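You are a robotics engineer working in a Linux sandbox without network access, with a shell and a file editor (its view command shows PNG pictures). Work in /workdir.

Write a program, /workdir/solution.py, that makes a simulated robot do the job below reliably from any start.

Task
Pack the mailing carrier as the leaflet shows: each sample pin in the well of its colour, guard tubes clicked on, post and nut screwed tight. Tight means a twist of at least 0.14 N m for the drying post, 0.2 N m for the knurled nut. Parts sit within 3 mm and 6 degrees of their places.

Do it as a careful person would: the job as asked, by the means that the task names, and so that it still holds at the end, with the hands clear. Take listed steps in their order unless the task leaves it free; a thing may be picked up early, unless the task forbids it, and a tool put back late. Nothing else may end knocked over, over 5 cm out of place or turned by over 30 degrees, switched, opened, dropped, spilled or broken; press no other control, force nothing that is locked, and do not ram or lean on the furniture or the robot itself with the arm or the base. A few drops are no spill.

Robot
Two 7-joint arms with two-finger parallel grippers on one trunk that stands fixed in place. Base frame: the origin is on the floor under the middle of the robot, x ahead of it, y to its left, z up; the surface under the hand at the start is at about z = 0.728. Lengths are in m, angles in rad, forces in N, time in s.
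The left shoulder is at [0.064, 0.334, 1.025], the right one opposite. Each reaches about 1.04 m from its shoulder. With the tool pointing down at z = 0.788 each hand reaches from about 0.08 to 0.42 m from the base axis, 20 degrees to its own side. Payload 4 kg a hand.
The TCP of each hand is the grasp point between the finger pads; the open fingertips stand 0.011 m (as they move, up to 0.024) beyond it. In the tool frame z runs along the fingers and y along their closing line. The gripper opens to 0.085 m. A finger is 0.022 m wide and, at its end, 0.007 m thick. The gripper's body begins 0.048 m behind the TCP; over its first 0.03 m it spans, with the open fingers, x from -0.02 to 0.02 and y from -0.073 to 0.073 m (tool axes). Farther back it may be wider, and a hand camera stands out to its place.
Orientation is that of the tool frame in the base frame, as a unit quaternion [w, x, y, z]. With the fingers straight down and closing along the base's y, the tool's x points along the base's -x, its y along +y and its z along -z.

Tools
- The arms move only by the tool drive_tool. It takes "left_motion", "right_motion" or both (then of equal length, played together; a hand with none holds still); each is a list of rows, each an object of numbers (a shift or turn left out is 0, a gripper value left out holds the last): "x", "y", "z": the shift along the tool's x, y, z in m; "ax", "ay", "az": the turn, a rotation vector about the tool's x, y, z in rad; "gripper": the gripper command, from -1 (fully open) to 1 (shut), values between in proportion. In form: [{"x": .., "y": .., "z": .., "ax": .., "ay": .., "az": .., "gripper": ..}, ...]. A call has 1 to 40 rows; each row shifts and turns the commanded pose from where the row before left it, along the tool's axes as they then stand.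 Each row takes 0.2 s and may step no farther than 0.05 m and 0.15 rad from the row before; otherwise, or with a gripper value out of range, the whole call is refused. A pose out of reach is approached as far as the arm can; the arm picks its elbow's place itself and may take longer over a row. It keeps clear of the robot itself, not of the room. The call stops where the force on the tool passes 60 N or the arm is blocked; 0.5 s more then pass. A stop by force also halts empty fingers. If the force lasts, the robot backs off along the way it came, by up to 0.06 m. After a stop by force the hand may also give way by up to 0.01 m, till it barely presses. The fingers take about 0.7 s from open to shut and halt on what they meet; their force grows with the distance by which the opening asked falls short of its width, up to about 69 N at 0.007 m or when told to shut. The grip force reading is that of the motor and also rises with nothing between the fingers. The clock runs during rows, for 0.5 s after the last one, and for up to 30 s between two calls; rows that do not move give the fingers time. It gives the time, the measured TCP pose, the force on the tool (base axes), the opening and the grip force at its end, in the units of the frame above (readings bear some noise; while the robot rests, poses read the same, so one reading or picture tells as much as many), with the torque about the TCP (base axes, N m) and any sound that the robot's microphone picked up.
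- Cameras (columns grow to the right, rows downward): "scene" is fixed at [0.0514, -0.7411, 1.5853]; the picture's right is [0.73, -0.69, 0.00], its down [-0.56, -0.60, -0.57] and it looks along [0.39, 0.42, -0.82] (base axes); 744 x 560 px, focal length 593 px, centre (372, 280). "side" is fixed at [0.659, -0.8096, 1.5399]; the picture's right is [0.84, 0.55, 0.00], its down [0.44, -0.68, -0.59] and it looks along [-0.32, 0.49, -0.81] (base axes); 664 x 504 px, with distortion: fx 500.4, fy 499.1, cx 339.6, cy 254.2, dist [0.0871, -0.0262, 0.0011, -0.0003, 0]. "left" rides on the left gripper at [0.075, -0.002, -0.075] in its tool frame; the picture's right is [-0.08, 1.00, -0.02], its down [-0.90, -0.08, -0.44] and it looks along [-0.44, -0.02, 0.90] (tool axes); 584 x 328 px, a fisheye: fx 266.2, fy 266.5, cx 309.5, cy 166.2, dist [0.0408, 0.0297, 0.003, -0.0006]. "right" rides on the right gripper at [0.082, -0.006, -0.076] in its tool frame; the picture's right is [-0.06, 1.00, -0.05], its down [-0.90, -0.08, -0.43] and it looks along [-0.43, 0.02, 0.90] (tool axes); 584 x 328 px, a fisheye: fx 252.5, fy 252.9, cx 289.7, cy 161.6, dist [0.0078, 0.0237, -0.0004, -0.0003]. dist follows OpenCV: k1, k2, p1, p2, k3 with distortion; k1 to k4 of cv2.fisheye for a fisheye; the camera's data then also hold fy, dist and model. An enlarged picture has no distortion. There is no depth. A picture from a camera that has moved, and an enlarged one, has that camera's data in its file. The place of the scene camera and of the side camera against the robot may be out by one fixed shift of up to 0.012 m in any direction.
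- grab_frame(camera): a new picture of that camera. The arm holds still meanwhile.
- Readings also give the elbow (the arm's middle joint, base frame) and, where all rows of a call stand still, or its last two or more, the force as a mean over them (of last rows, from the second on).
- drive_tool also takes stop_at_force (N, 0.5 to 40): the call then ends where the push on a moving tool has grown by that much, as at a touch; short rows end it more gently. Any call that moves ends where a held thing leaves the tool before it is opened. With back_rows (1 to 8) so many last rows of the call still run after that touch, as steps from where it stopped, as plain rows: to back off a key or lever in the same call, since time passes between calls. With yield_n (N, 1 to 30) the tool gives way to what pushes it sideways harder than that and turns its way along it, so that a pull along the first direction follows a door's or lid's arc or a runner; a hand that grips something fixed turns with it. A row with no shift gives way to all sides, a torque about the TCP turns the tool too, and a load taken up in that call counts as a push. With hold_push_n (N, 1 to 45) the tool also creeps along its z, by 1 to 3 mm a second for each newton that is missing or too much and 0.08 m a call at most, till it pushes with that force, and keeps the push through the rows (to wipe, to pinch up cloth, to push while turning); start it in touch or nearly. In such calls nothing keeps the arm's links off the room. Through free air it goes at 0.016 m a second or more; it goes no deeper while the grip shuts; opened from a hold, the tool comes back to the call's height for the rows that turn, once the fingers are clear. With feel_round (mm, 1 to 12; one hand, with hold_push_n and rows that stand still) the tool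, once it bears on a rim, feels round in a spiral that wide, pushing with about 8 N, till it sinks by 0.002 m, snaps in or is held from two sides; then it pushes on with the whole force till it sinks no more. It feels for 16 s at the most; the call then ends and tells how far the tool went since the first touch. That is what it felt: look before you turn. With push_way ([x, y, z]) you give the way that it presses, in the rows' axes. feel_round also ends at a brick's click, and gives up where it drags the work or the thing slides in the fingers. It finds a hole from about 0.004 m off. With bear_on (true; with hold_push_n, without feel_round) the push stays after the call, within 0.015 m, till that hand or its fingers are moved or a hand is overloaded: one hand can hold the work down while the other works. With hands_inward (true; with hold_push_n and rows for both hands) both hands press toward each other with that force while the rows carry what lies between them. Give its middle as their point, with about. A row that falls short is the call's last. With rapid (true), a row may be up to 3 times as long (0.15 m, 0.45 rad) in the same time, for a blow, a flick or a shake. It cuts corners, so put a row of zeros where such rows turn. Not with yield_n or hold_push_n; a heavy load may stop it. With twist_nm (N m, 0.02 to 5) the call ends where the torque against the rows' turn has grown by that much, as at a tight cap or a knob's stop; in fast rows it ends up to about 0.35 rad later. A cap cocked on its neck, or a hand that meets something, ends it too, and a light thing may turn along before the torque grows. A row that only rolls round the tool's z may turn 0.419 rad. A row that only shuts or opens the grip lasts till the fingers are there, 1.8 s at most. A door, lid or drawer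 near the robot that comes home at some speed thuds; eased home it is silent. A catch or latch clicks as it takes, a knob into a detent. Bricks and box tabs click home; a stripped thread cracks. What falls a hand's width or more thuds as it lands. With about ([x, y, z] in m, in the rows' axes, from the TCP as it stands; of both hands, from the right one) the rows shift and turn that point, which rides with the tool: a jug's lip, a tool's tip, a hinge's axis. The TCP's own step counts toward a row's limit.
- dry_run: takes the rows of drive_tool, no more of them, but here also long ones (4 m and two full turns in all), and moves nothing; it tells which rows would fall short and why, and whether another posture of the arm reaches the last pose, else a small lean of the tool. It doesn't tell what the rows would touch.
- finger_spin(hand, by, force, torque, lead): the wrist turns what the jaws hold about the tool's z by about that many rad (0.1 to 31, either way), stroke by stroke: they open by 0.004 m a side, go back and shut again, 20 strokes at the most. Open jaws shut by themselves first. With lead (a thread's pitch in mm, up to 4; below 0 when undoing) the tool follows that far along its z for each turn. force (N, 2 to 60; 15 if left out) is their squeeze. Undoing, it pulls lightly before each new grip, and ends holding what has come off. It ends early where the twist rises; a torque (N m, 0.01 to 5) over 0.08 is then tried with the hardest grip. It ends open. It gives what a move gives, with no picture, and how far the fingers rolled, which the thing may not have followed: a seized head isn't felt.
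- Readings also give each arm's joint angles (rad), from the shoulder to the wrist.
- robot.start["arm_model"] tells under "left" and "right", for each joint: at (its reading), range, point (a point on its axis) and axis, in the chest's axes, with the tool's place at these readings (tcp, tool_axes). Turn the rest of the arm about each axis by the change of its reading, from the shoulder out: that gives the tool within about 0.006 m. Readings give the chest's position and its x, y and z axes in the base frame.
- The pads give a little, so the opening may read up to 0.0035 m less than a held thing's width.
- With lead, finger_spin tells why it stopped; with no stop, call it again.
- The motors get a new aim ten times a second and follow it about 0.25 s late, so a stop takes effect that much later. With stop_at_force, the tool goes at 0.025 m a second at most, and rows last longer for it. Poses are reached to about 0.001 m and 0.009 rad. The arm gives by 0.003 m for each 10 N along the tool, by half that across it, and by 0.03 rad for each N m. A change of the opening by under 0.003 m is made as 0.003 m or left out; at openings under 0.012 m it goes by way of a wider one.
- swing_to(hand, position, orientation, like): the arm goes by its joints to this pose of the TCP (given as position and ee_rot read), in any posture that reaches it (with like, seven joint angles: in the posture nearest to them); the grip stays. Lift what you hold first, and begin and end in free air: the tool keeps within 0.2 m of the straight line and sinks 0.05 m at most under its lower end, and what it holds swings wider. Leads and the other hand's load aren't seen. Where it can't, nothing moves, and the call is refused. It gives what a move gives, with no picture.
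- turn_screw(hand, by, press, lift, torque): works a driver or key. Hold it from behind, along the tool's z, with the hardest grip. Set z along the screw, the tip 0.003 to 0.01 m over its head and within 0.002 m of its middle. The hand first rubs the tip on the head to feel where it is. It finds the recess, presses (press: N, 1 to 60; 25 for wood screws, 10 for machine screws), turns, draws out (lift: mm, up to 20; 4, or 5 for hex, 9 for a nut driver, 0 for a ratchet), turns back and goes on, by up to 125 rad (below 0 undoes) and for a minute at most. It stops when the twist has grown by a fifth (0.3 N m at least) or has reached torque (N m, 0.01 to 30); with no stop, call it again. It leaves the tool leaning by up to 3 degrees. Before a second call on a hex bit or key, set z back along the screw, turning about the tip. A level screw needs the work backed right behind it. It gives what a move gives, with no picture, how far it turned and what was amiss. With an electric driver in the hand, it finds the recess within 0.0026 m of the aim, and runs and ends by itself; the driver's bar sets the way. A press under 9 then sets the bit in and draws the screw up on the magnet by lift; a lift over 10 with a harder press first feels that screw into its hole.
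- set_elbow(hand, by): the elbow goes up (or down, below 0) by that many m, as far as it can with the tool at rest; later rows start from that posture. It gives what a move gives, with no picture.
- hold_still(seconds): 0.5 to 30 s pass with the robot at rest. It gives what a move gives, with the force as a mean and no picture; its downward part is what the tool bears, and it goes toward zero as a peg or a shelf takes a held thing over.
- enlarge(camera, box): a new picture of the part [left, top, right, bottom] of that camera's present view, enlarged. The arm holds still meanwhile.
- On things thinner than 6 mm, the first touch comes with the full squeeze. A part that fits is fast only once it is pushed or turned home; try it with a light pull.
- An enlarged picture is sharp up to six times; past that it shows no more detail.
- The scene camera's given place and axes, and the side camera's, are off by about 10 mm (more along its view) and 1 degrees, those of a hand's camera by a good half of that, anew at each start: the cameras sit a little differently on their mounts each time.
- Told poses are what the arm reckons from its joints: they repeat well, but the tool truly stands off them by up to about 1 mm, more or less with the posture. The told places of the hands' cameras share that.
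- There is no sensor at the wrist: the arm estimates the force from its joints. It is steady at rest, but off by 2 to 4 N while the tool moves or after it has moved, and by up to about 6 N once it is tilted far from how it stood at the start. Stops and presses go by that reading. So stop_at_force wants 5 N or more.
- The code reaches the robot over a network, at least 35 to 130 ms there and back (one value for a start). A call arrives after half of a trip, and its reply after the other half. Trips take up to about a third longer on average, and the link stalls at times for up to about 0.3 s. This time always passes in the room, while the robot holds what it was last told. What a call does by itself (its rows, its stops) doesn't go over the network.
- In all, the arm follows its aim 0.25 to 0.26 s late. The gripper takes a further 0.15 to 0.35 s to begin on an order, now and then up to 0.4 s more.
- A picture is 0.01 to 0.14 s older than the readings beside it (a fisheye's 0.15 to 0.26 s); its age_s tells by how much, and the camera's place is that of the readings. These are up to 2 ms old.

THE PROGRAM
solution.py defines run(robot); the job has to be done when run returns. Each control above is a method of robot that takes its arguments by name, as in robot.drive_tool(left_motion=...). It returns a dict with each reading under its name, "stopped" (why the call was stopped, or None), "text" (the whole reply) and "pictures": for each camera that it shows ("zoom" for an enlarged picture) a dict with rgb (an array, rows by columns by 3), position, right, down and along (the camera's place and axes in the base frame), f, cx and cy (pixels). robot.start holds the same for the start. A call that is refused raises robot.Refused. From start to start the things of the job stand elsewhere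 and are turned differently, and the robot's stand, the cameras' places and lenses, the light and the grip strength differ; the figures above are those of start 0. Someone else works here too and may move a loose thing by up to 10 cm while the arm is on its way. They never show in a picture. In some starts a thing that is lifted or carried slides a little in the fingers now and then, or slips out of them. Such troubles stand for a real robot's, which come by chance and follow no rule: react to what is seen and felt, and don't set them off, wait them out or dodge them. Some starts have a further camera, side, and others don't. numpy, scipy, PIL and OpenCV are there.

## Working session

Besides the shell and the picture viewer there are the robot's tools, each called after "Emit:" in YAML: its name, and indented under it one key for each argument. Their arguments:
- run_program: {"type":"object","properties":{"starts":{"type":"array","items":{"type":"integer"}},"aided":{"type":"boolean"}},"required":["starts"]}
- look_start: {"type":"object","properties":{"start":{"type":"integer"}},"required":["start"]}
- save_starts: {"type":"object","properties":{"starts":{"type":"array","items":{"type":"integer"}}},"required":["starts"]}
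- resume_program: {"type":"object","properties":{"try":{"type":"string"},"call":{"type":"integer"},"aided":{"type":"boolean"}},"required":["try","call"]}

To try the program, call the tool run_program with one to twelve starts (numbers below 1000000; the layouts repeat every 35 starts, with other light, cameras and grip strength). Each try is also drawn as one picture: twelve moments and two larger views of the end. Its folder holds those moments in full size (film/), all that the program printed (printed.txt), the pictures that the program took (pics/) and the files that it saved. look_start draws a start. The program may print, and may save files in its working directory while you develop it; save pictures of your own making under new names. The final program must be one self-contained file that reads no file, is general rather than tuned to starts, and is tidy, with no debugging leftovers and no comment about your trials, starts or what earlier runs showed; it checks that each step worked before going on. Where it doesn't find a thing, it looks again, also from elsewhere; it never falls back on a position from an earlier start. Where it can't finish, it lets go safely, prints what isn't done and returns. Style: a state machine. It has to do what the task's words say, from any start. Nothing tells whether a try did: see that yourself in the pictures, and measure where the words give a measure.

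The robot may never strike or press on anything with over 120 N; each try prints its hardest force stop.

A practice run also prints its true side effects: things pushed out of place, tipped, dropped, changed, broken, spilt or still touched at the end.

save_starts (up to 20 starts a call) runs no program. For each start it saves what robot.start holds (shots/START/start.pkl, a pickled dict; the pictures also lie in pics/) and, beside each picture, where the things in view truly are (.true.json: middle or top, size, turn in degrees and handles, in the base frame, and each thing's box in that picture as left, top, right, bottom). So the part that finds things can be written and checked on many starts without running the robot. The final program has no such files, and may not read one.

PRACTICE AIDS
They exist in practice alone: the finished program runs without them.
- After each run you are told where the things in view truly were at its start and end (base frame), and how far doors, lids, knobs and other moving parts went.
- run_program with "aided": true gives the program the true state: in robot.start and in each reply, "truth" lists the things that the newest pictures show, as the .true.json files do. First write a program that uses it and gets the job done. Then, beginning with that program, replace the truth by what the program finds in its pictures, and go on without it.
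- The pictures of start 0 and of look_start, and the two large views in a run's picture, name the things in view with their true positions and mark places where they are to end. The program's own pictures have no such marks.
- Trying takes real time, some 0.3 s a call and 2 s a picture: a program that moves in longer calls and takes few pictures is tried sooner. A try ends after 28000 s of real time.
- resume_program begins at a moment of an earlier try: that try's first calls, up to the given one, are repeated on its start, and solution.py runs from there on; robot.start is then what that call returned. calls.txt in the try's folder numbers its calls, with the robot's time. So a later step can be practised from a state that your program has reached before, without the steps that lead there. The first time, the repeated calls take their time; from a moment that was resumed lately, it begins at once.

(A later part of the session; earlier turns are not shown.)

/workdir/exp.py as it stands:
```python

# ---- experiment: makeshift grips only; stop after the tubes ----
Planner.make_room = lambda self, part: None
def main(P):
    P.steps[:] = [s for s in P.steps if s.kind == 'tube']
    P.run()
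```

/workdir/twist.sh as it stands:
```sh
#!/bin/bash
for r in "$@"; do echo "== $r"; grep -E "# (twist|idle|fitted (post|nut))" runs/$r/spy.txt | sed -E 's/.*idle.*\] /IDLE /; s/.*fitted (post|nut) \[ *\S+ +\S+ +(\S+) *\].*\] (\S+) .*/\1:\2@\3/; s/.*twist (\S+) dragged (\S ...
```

```bash
cd /workdir; for s in 82 83 84 85 86 87 88 89 90 91 92 93; do echo "== $s snaps $(grep -c 'snap' runs/025_start$s/spy.txt) caps $(grep -c 'press_cap/grip' runs/025_start$s/spy.txt) other sounds: $(grep -o "heard[^']*" runs/025_start$s/spy.txt | grep -v snap | cut -c1-40 | sort | uniq -c | tr '\n' ';')"; ./twist.sh 025_start$s | tail -1 | python3 -c "
import sys,re
s=sys.stdin.read(); parts=s.split('IDLE')[1:]
for p in parts:
    w=p.split(); last=max(i for i,x in enumerate(w) if x.startswith('T')); print('   idle',w[0],'n',sum(x.startswith('T') for x in w),' '.join(w[max(1,last-7):last+2]))"; done
```

```text
== 82 snaps 6 caps 0 other sounds: 
   idle -0.07 n 20 T0.09 T-0.05 0.15@-3 T0.14 T0.19 T0.04 T0.38 T0.76 0.08@-4
   idle -0.11 n 21 n0.59@-4 T0.24 T0.31 T0.36 T0.32 T0.35 T0.31 T0.43 n0.59@-4
== 83 snaps 6 caps 0 other sounds: 
   idle -0.01 n 14 T0.03 T0.05 T-0.12 T0.03 T0.02 T0.07 T0.07 T0.49(d2.6,p14) 0.02@12
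   idle 0.01 n 30 T0.36(d0.86,p14) T0.2 T0.42 T0.14 T0.36(d2.88,p14) n-0.07@6 T0.36(d3.78,p9) T0.49(d0.07,p18) n0.21@2
== 84 snaps 6 caps 0 other sounds: 
   idle -0.12 n 11 T-0.02 T0.13 T0.07 T0.17 T0.0 T-0.02 T0.06 T0.42(d2.74,p14) 0.07@13
   idle 0.23 n 32 T0.33(d1.92,p14) T0.28(d3.04,p14) T0.36(d1.82,p23) T0.28(d0.81,p23) T0.24(d1.4,p23) n-0.2@2 T0.42(d0.97,p23) T0.41(d3.16,p23) n0.07@0
== 85 snaps 6 caps 0 other sounds: 
   idle -0.0 n 21 0.02@1 T0.02 T0.04 T-0.06 T0.15 T0.23 T0.2 T0.51(d4.97,p14) 0.09@-4
   idle 0.01 n 18 T0.23 T0.25 T0.36 n0.11@-5 T0.2(d0.95,p14) T0.26 T0.4(d0.79,p14) T0.45(d1.08,p14) n0.33@-8
== 86 snaps 6 caps 0 other sounds: 
   idle -0.03 n 16 T0.07 T0.09 T0.02 T0.06 T0.08 T0.26 T0.24 T0.42(d0.91,p14) -0.08@12
   idle -0.01 n 22 n0.3@12 T-0.01 T-0.1 T0.09 T0.16 T-0.0 T-0.12 T0.49 n0.7@11
== 87 snaps 6 caps 0 other sounds: 
   idle -0.01 n 21 0.26@26 T0.11 T-0.15 T-0.05 T0.07 T0.26 T0.35(d1.18,p14) T0.33(d1.84,p14) -0.3@24
   idle -0.05 n 20 T0.19 n0.33@24 T0.14 T0.31(d0.6,p14) T0.34 T0.33 T0.33(d1.25,p14) T0.47 n0.11@21
== 88 snaps 6 caps 0 other sounds: 
   idle -0.0 n 14 T0.04 T-0.08 T-0.11 T0.1 T-0.07 T0.0 T0.31 T0.37 -0.03@47
   idle -0.02 n 29 T0.17(d0.05,p9) T0.24(d0.04,p9) T0.33(d0.03,p9) T0.3(d0.02,p9) n-0.@47 T0.11(d0.02,p8) T0.29(d0.05,p8) T0.51(d0.04,p8) n0.3@47
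== 89 snaps 6 caps 0 other sounds: 
   idle -0.18 n 17 T-0.07 T0.11 T-0.06 T0.19 0.23@35 T0.27 T0.28 T0.42 0.19@35
   idle 0.14 n 19 T0.17 T0.12 n0.39@34 T-0.02 T0.08 T0.24 T0.37 T0.5 n0.18@34
== 90 snaps 6 caps 0 other sounds: 
   idle 0.13 n 15 T-0.02 T0.01 T-0.07 T0.13 T0.12 T0.37 T0.09 T0.42(d4.92,p14) 0.57@1
   idle 0.17 n 7 T0.14(d0.66,p14) T0.32 T0.33(d0.7,p14) T0.38(d0.6,p14) T0.16 T0.34(d1.08,p14) T0.5 n1.07@-6
== 91 snaps 6 caps 0 other sounds: 
   idle -0.02 n 10 T-0.05 T0.03 T-0.03 T-0.06 T0.06 T0.24 T0.25 T0.62(d4.12,p14) 0.19@14
   idle -0.04 n 24 T0.05 T0.09 T0.36 T0.05 T0.11 T0.34 T0.35 T0.44 n0.33@13
== 92 snaps 6 caps 0 other sounds: 
   idle 0.14 n 12 T0.15 T0.01 T0.02 T-0.02 T0.12 T0.04 T0.14 T0.4 0.06@42
   idle 0.26 n 20 T0.33 n-0.16@41 T0.23 T0.22 T0.14 T0.2 T0.28 T0.5 n0.32@41
== 93 snaps 6 caps 0 other sounds: 
   idle 0.03 n 19 T0.02 T-0.02 0.17@29 T-0.06 T0.06 T0.01 T0.22 T0.59(d4.24,p14) 0.36@24
   idle -0.06 n 13 T0.0(d1.45,p14) T0.34(d4.22,p14) T0.03(d1.85,p23) T0.42(d2.02,p23) T0.25(d3.95,p23) T-0.1(d0.14,p32) T0.44(d0.39,p32) T0.44(d0.03,p32) n1.09@9
```

View /workdir/runs/025_start90/film.png

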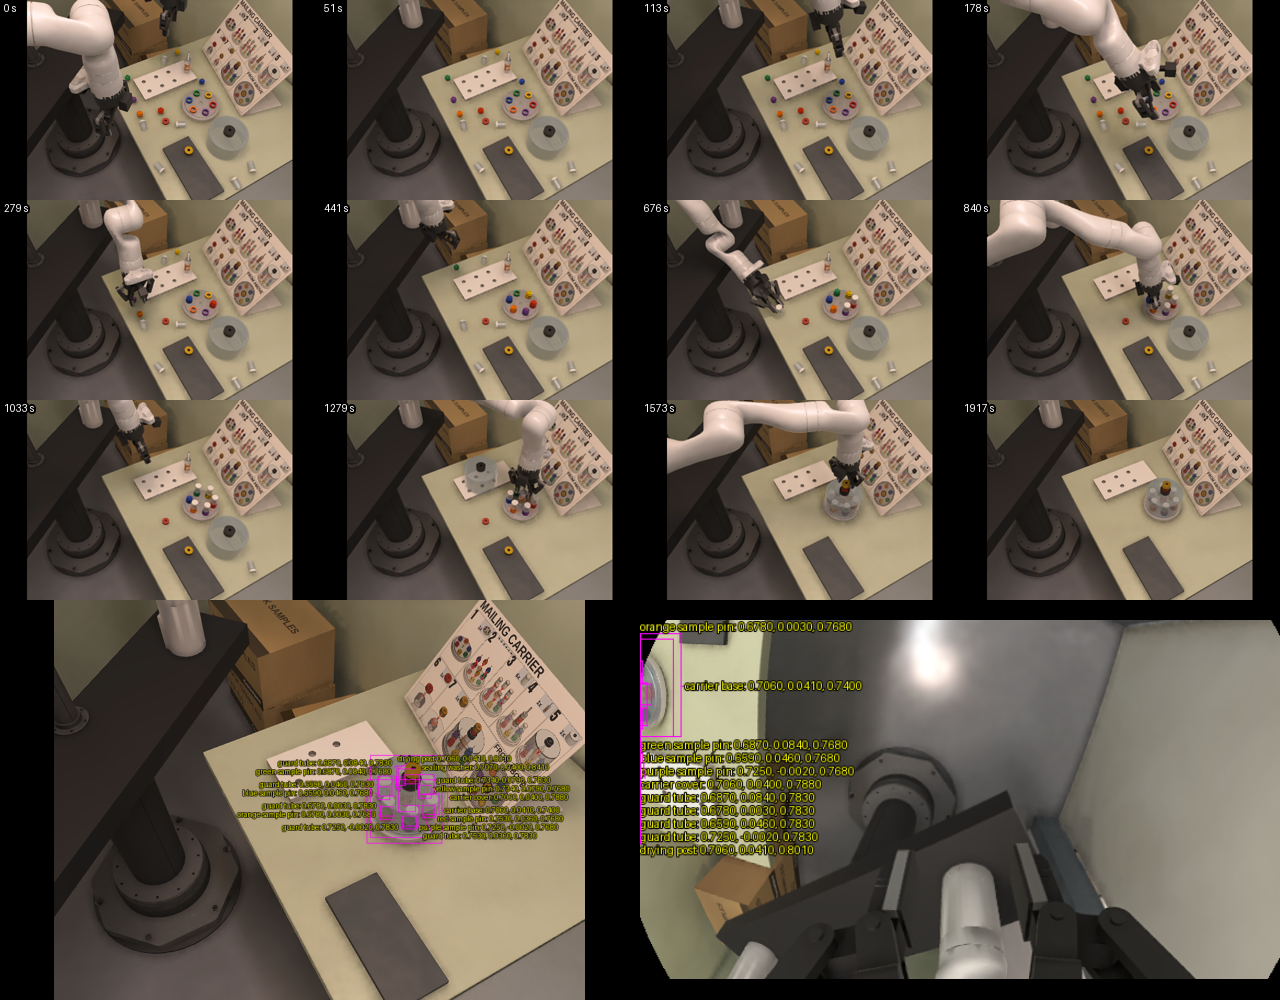

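```bash
cd /workdir && cat build.sh && wc -l src/*.py && diff -r src tmp/src_025 && echo same
```

```text
#!/bin/bash
# build.sh final | dev | exp  [run call]...   (run call: embed those saved states, for resume_program)
cd /workdir
case $1 in final) cat src/*.py;; dev) cat src/*.py hooks.py;; exp) cat src/*.py hooks.py exp.py;; esac > solution.py
shift
while [ -n "$1" ]; do python3 -c "
import base64,zlib;print('RESUME.append(($2,',base64.b64encode(zlib.compress(open('runs/$1/state_$2.pkl','rb').read())),'))')" >> solution.py; shift; shift; done
python3 -c "import solution" && (python3 -m pyflakes solution.py 2>/dev/null | head); ls -la solution.py
   146 src/10_head.py
   158 src/20_shapes.py
   157 src/30_vision.py
   173 src/40_search.py
    70 src/45_stereo.py
   236 src/50_arm.py
   183 src/60_cell.py
    42 src/70_calib.py
   229 src/75_survey.py
   315 src/80_plan.py
   508 src/90_machine.py
  2217 total
same
```

```bash
cd /workdir && ./build.sh dev && cat src/10_head.py src/20_shapes.py
```

```text
-rw-r--r-- 1 agent agent 117598 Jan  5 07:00 solution.py
"""Packs the mailing carrier: pins, guard tubes, drying post, cover, washer and nut.

Every part is a solid of revolution, so one edge fitter measures them all: on the table, in the
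fingers and on the carrier. The hand cameras are calibrated on the carrier's base, which also gives
the size of the kit and the height of the table. Everything else in the way is mapped by stereo.
The state machine that does the job is the class Packer at the end of this file.
"""
import itertools
from dataclasses import dataclass, replace
from functools import cached_property, partial

import cv2
import numpy as np
from scipy.optimize import least_squares
from scipy.spatial import cKDTree
from scipy.spatial.transform import Rotation

MM = 1e-3
DEG = np.pi / 180
UP = np.array([0.0, 0.0, 1.0])
ROUGH_TABLE_HEIGHT = 0.73
LEAFLET_HEIGHT = 0.27
WIDE_OPEN = 0.085
HOVER = 0.07


class Setback(Exception):
    """A step did not work; the state machine decides what to do about it."""


# ---------------------------------------------------------------------------------------------
# Geometry
# ---------------------------------------------------------------------------------------------

def length(v):
    return np.linalg.norm(v, axis=-1)


def unit(v):
    return v / np.maximum(length(v), 1e-12)[..., None]


def flat(v):
    return v * [1.0, 1.0, 0.0]


def near_any(point, places, distance):
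    return any(length(flat(point - place)) < distance for place in places)


def heading(azimuth):
    return np.stack([np.cos(azimuth), np.sin(azimuth), np.zeros_like(azimuth)], axis=-1)


def azimuth_of(v):
    return np.arctan2(v[..., 1], v[..., 0])


def around(count):
    return np.arange(count) * 2 * np.pi / count


def depth_within(points, spot, strays):
    """How far spot lies inside the points' outline, seen from above, with so many left out on each side."""
    reaches = np.sort((points - spot) @ heading(around(36)).T, axis=0)
    return reaches[-1 - strays].min() if len(points) > strays else -np.inf


def wrapped(angle):
    return (angle + np.pi) % (2 * np.pi) - np.pi


def angle_between(a, b):
    return np.arctan2(length(np.cross(a, b)), a @ b)


def on_level(eye, points, level):
    """Where the lines from eye through the points cross the level plane of that height."""
    return eye + (points - eye) * (level - eye[..., 2:]) / (points - eye)[..., 2:]


def turn(rotation_vector):
    return cv2.Rodrigues(np.asarray(rotation_vector, float))[0]


def turn_vector(matrix):
    return Rotation.from_matrix(matrix).as_rotvec()


def turn_onto(a, b):
    """The smallest rotation that takes the direction a to the direction b."""
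    axis = np.cross(a, b)
    if length(axis) < 1e-9:
        axis = np.cross(a, [0.6, 0.8, 0.1])
    return turn(unit(axis) * angle_between(a, b))


@dataclass(frozen=True, eq=False)
class Pose:
    p: np.ndarray
    R: np.ndarray

    @property
    def axis(self):
        return self.R[:, 2]

    @property
    def upright(self):
        return self.axis[2] > 0.7

    @property
    def lying(self):
        return abs(self.axis[2]) <= 0.7

    def close_to(self, other):
        return length(self.p - other.p) < 0.1 and length(turn_vector(self.R.T @ other.R)) < 0.3

    def outward(self, points):
        return points @ self.R.T + self.p

    def inward(self, points):
        return (points - self.p) @ self.R

    def __matmul__(self, other):
        return Pose(self.outward(other.p), self.R @ other.R)

    def inverse(self):
        return Pose(-self.p @ self.R, self.R.T)

    def shifted(self, by):
        return Pose(self.p + by, self.R)

    def turned(self, matrix, about):
        return Pose(about + matrix @ (self.p - about), matrix @ self.R)

    def swung(self, angle, about):
        return self.turned(turn(-UP * angle), about)

    def rolled(self, angle):
        return Pose(self.p, self.R @ turn(UP * angle))

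    def toward(self, other, share):
        return Pose(self.p + share * (other.p - self.p),
                    self.R @ turn(share * turn_vector(self.R.T @ other.R)))


# ---------------------------------------------------------------------------------------------
# Shapes of the parts and of the hand
# ---------------------------------------------------------------------------------------------

class Lathe:
    """A solid of revolution about z, from (radius, height) corners that run bottom to top."""

    def __init__(self, outside, bore=(), at=(0, 0, 0), scale=MM):
        self.outside = np.array(outside, float) * scale
        self.bore = np.array(bore, float).reshape(-1, 2) * scale
        self.at = np.array(at, float) * scale
        self.radius = self.outside[:, 0].max()

    def scaled(self, scale):
        return Lathe(self.outside, self.bore, self.at, scale)

    def contains(self, points):
        x, y, z = np.moveaxis(points - self.at, -1, 0)
        r = np.hypot(x, y)
        inside = (r < self.radius) & (z > self.outside[0, 1]) & (z < self.outside[-1, 1])
        r, z = r[inside], z[inside]
        solid = r < np.interp(z, self.outside[:, 1], self.outside[:, 0]) - 0.03 * MM
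        if len(self.bore):
            solid &= r > np.interp(z, self.bore[:, 1], self.bore[:, 0]) + 0.03 * MM
        inside[inside] = solid
        return inside

    def edges(self, eye):
        """Points and tangents of the corner circles, and of the flanks as seen from eye."""
        points, tangents = [], []
        for r, z in np.vstack([self.outside, self.bore]):
            if r > 2 * MM:
                angles = around(int(18 * np.sqrt(r / MM)))
                points.append(r * heading(angles) + z * UP)
                tangents.append(heading(angles + np.pi / 2))
        to_eye = flat(eye - self.at)
        for (r, low), (upper_r, high) in itertools.pairwise(self.outside):
            if r == upper_r and r < length(to_eye) and high - low > 2 * MM:
                heights = np.arange(low + 0.5 * MM, high, 0.8 * MM)
                for side in (-1, 1):
                    foot = r * heading(azimuth_of(to_eye) + side * np.arccos(r / length(to_eye)))
                    points.append(foot + heights[:, None] * UP)
                    tangents.append(np.tile(UP, (len(heights), 1)))
        return np.vstack(points) + self.at, np.vstack(tangents)

    def skin(self):
        """Points all over the outside, a few millimetres apart."""
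        step = 3 * MM if self.radius < 20 * MM else 6 * MM
        corners = np.vstack([self.outside, [0.0, self.outside[-1, 1]]])
        rings = [ring for a, b in itertools.pairwise(corners)
                 for ring in np.linspace(a, b, int(length(b - a) / step) + 1, endpoint=False)]
        return np.vstack([r * heading(around(int(6.3 * r / step) + 1)) + z * UP
                          for r, z in rings]) + self.at


class Shape:
    """A part: lathes with parallel axes. Its origin is the middle of its foot."""

    SIGHT_STEPS = np.geomspace(0.4 * MM, 110 * MM, 26)

    def __init__(self, *lathes):
        self.lathes = lathes
        self.radius = max(lathe.radius for lathe in lathes)
        self.height = max(lathe.outside[-1, 1] + lathe.at[2] for lathe in lathes)
        self.middle = UP * self.height / 2
        self.reach = np.hypot(self.radius, self.height / 2)

    def scaled(self, scale):
        return Shape(*(lathe.scaled(scale) for lathe in self.lathes))

    def joined(self, other, at):
        return Shape(*self.lathes, *(Lathe(lathe.outside, lathe.bore, lathe.at + at, 1.0)
                                     for lathe in other.lathes))

    @cached_property
    def skin(self):
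        return np.vstack([lathe.skin() for lathe in self.lathes])

    def envelops(self, points, margin):
        x, y, z = np.moveaxis(points - self.middle, -1, 0)
        return (np.hypot(x, y) < self.radius + margin) & (np.abs(z) < self.height / 2 + 2 * margin)

    def contains(self, points):
        return np.any([lathe.contains(points) for lathe in self.lathes], axis=0)

    def hides(self, points, eye):
        ways = unit(eye - points)
        clear = np.maximum(((self.middle - points) * ways).sum(axis=1) - self.reach, 0.0)
        sight = points[:, None] + ways[:, None] * (clear[:, None] + self.SIGHT_STEPS)[..., None]
        within = self.envelops(sight, 0.0)
        within[within] = self.contains(sight[within])
        return within.any(axis=1)

    def edges(self, pose, eye):
        """The edges that show from eye when the shape stands at pose."""
        eye = pose.inward(eye)
        points, tangents = map(np.vstack, zip(*(lathe.edges(eye) for lathe in self.lathes)))
        shown = ~self.hides(points, eye)
        return pose.outward(points[shown]), tangents[shown] @ pose.R.T

    def footing(self, pose):
        """The spot under the middle, level with the lowest point."""
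        return flat(pose.outward(self.middle)) + UP * pose.outward(self.skin)[:, 2].min()

    def resting(self, R, spot):
        """The pose with that turn and that footing."""
        return Pose(spot - self.footing(Pose(np.zeros(3), R)), R)


WELL_CIRCLE, WELL_FLOOR, WELL_TOP = 45.0, 19.7, 29.5

SHAPES = {
    "base": Shape(
        Lathe([(69.95, 1.1), (69.95, 14.7), (60.9, 14.7), (60.9, 18.2), (59.5, WELL_FLOOR),
               (3.7, WELL_FLOOR), (3.7, 31.1), (2.8, 32.5)]),
        *(Lathe([(12.62, WELL_FLOOR), (12.62, WELL_TOP)],
                bore=[(7.74, WELL_FLOOR), (7.74, 28.5), (8.86, WELL_TOP)],
                at=WELL_CIRCLE * heading(angle)) for angle in around(6))),
    "pin": Shape(Lathe([(6.6, 0), (7.55, 1), (7.55, 9.7), (11.25, 9.7), (11.25, 19.7), (7.97, 19.7),
                        (7.97, 25.4), (6.85, 26.5), (1.5, 26.5), (1.5, 32), (0.56, 32), (0.56, 45)])),
    "tube": Shape(Lathe([(11.2, 0), (11.2, 28.2), (11.2, 32.55), (10.23, 33.5)])),
    "post": Shape(Lathe([(12.14, 0), (12.14, 15.1), (12.14, 51.1), (12.14, 70.4), (3.7, 70.4),
                         (3.7, 107.7), (2.8, 108.9)])),
    "cover": Shape(Lathe([(64.7, 0), (64.7, 77.4), (17.8, 77.4), (17.8, 93)], bore=[(4.4, 77.4), (4.4, 93)])),
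    "washer": Shape(Lathe([(13.03, 0), (13.03, 8.35)],
                          bore=[(5.15, 0), (4.16, 0.8), (4.16, 7.55), (5.15, 8.35)])),
    "nut": Shape(Lathe([(9, 0), (9, 4.5), (13.9, 4.5), (13.9, 17.5)],
                       bore=[(5.3, 0), (4.15, 1.1), (4.15, 17.5)])),
}


def fingertip(opening):
    """How far the fingertips stand beyond the TCP; the fingers swing on links."""
    return np.sqrt(0.05715 ** 2 - (opening / 2 - 0.0055) ** 2) - 0.033


def hand_boxes(opening, camera):
    """Boxes (low corner, high corner) in the tool frame that enclose the hand. Pads come first."""
    half, tip = opening / 2 / MM, fingertip(opening) / MM
    finger = [((-11, 0, -38), (11, 7.5, 0)), ((-8, 7.5, -42), (8, 14, -6.5)),
              ((-15, 0, -62), (15, 33, -40)), ((-19, 0, -82), (19, 42, -58))]
    one = np.array(finger) + [0, half, tip]
    both = np.stack([one, np.sort(one * [1, -1, 1], axis=1)], axis=1).reshape(-1, 2, 3)
    body = [((-20, -72, -105), (20, 72, -48)), ((-39, -39, -170), (39, 39, -103)),
            ((-47, -47, -360), (47, 47, -170)), ((-58, -20, -125), (-32, 20, -85)),
            ((38, -48, -172), (88, 48, -138)), camera / MM + [(-22, -19, -40), (22, 19, 5)]]
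    return np.vstack([both, body]) * MM


def box_gaps(points, boxes):
    """For each box, the distance to the nearest of the points."""
    if not len(points):
        return np.full(len(boxes), np.inf)
    points, boxes = points.astype(np.float32).T[None], boxes.astype(np.float32)[..., None]
    beyond = np.maximum(np.maximum(boxes[:, 0] - points, points - boxes[:, 1]), 0)
    return np.sqrt((beyond * beyond).sum(axis=1).min(axis=1))
```

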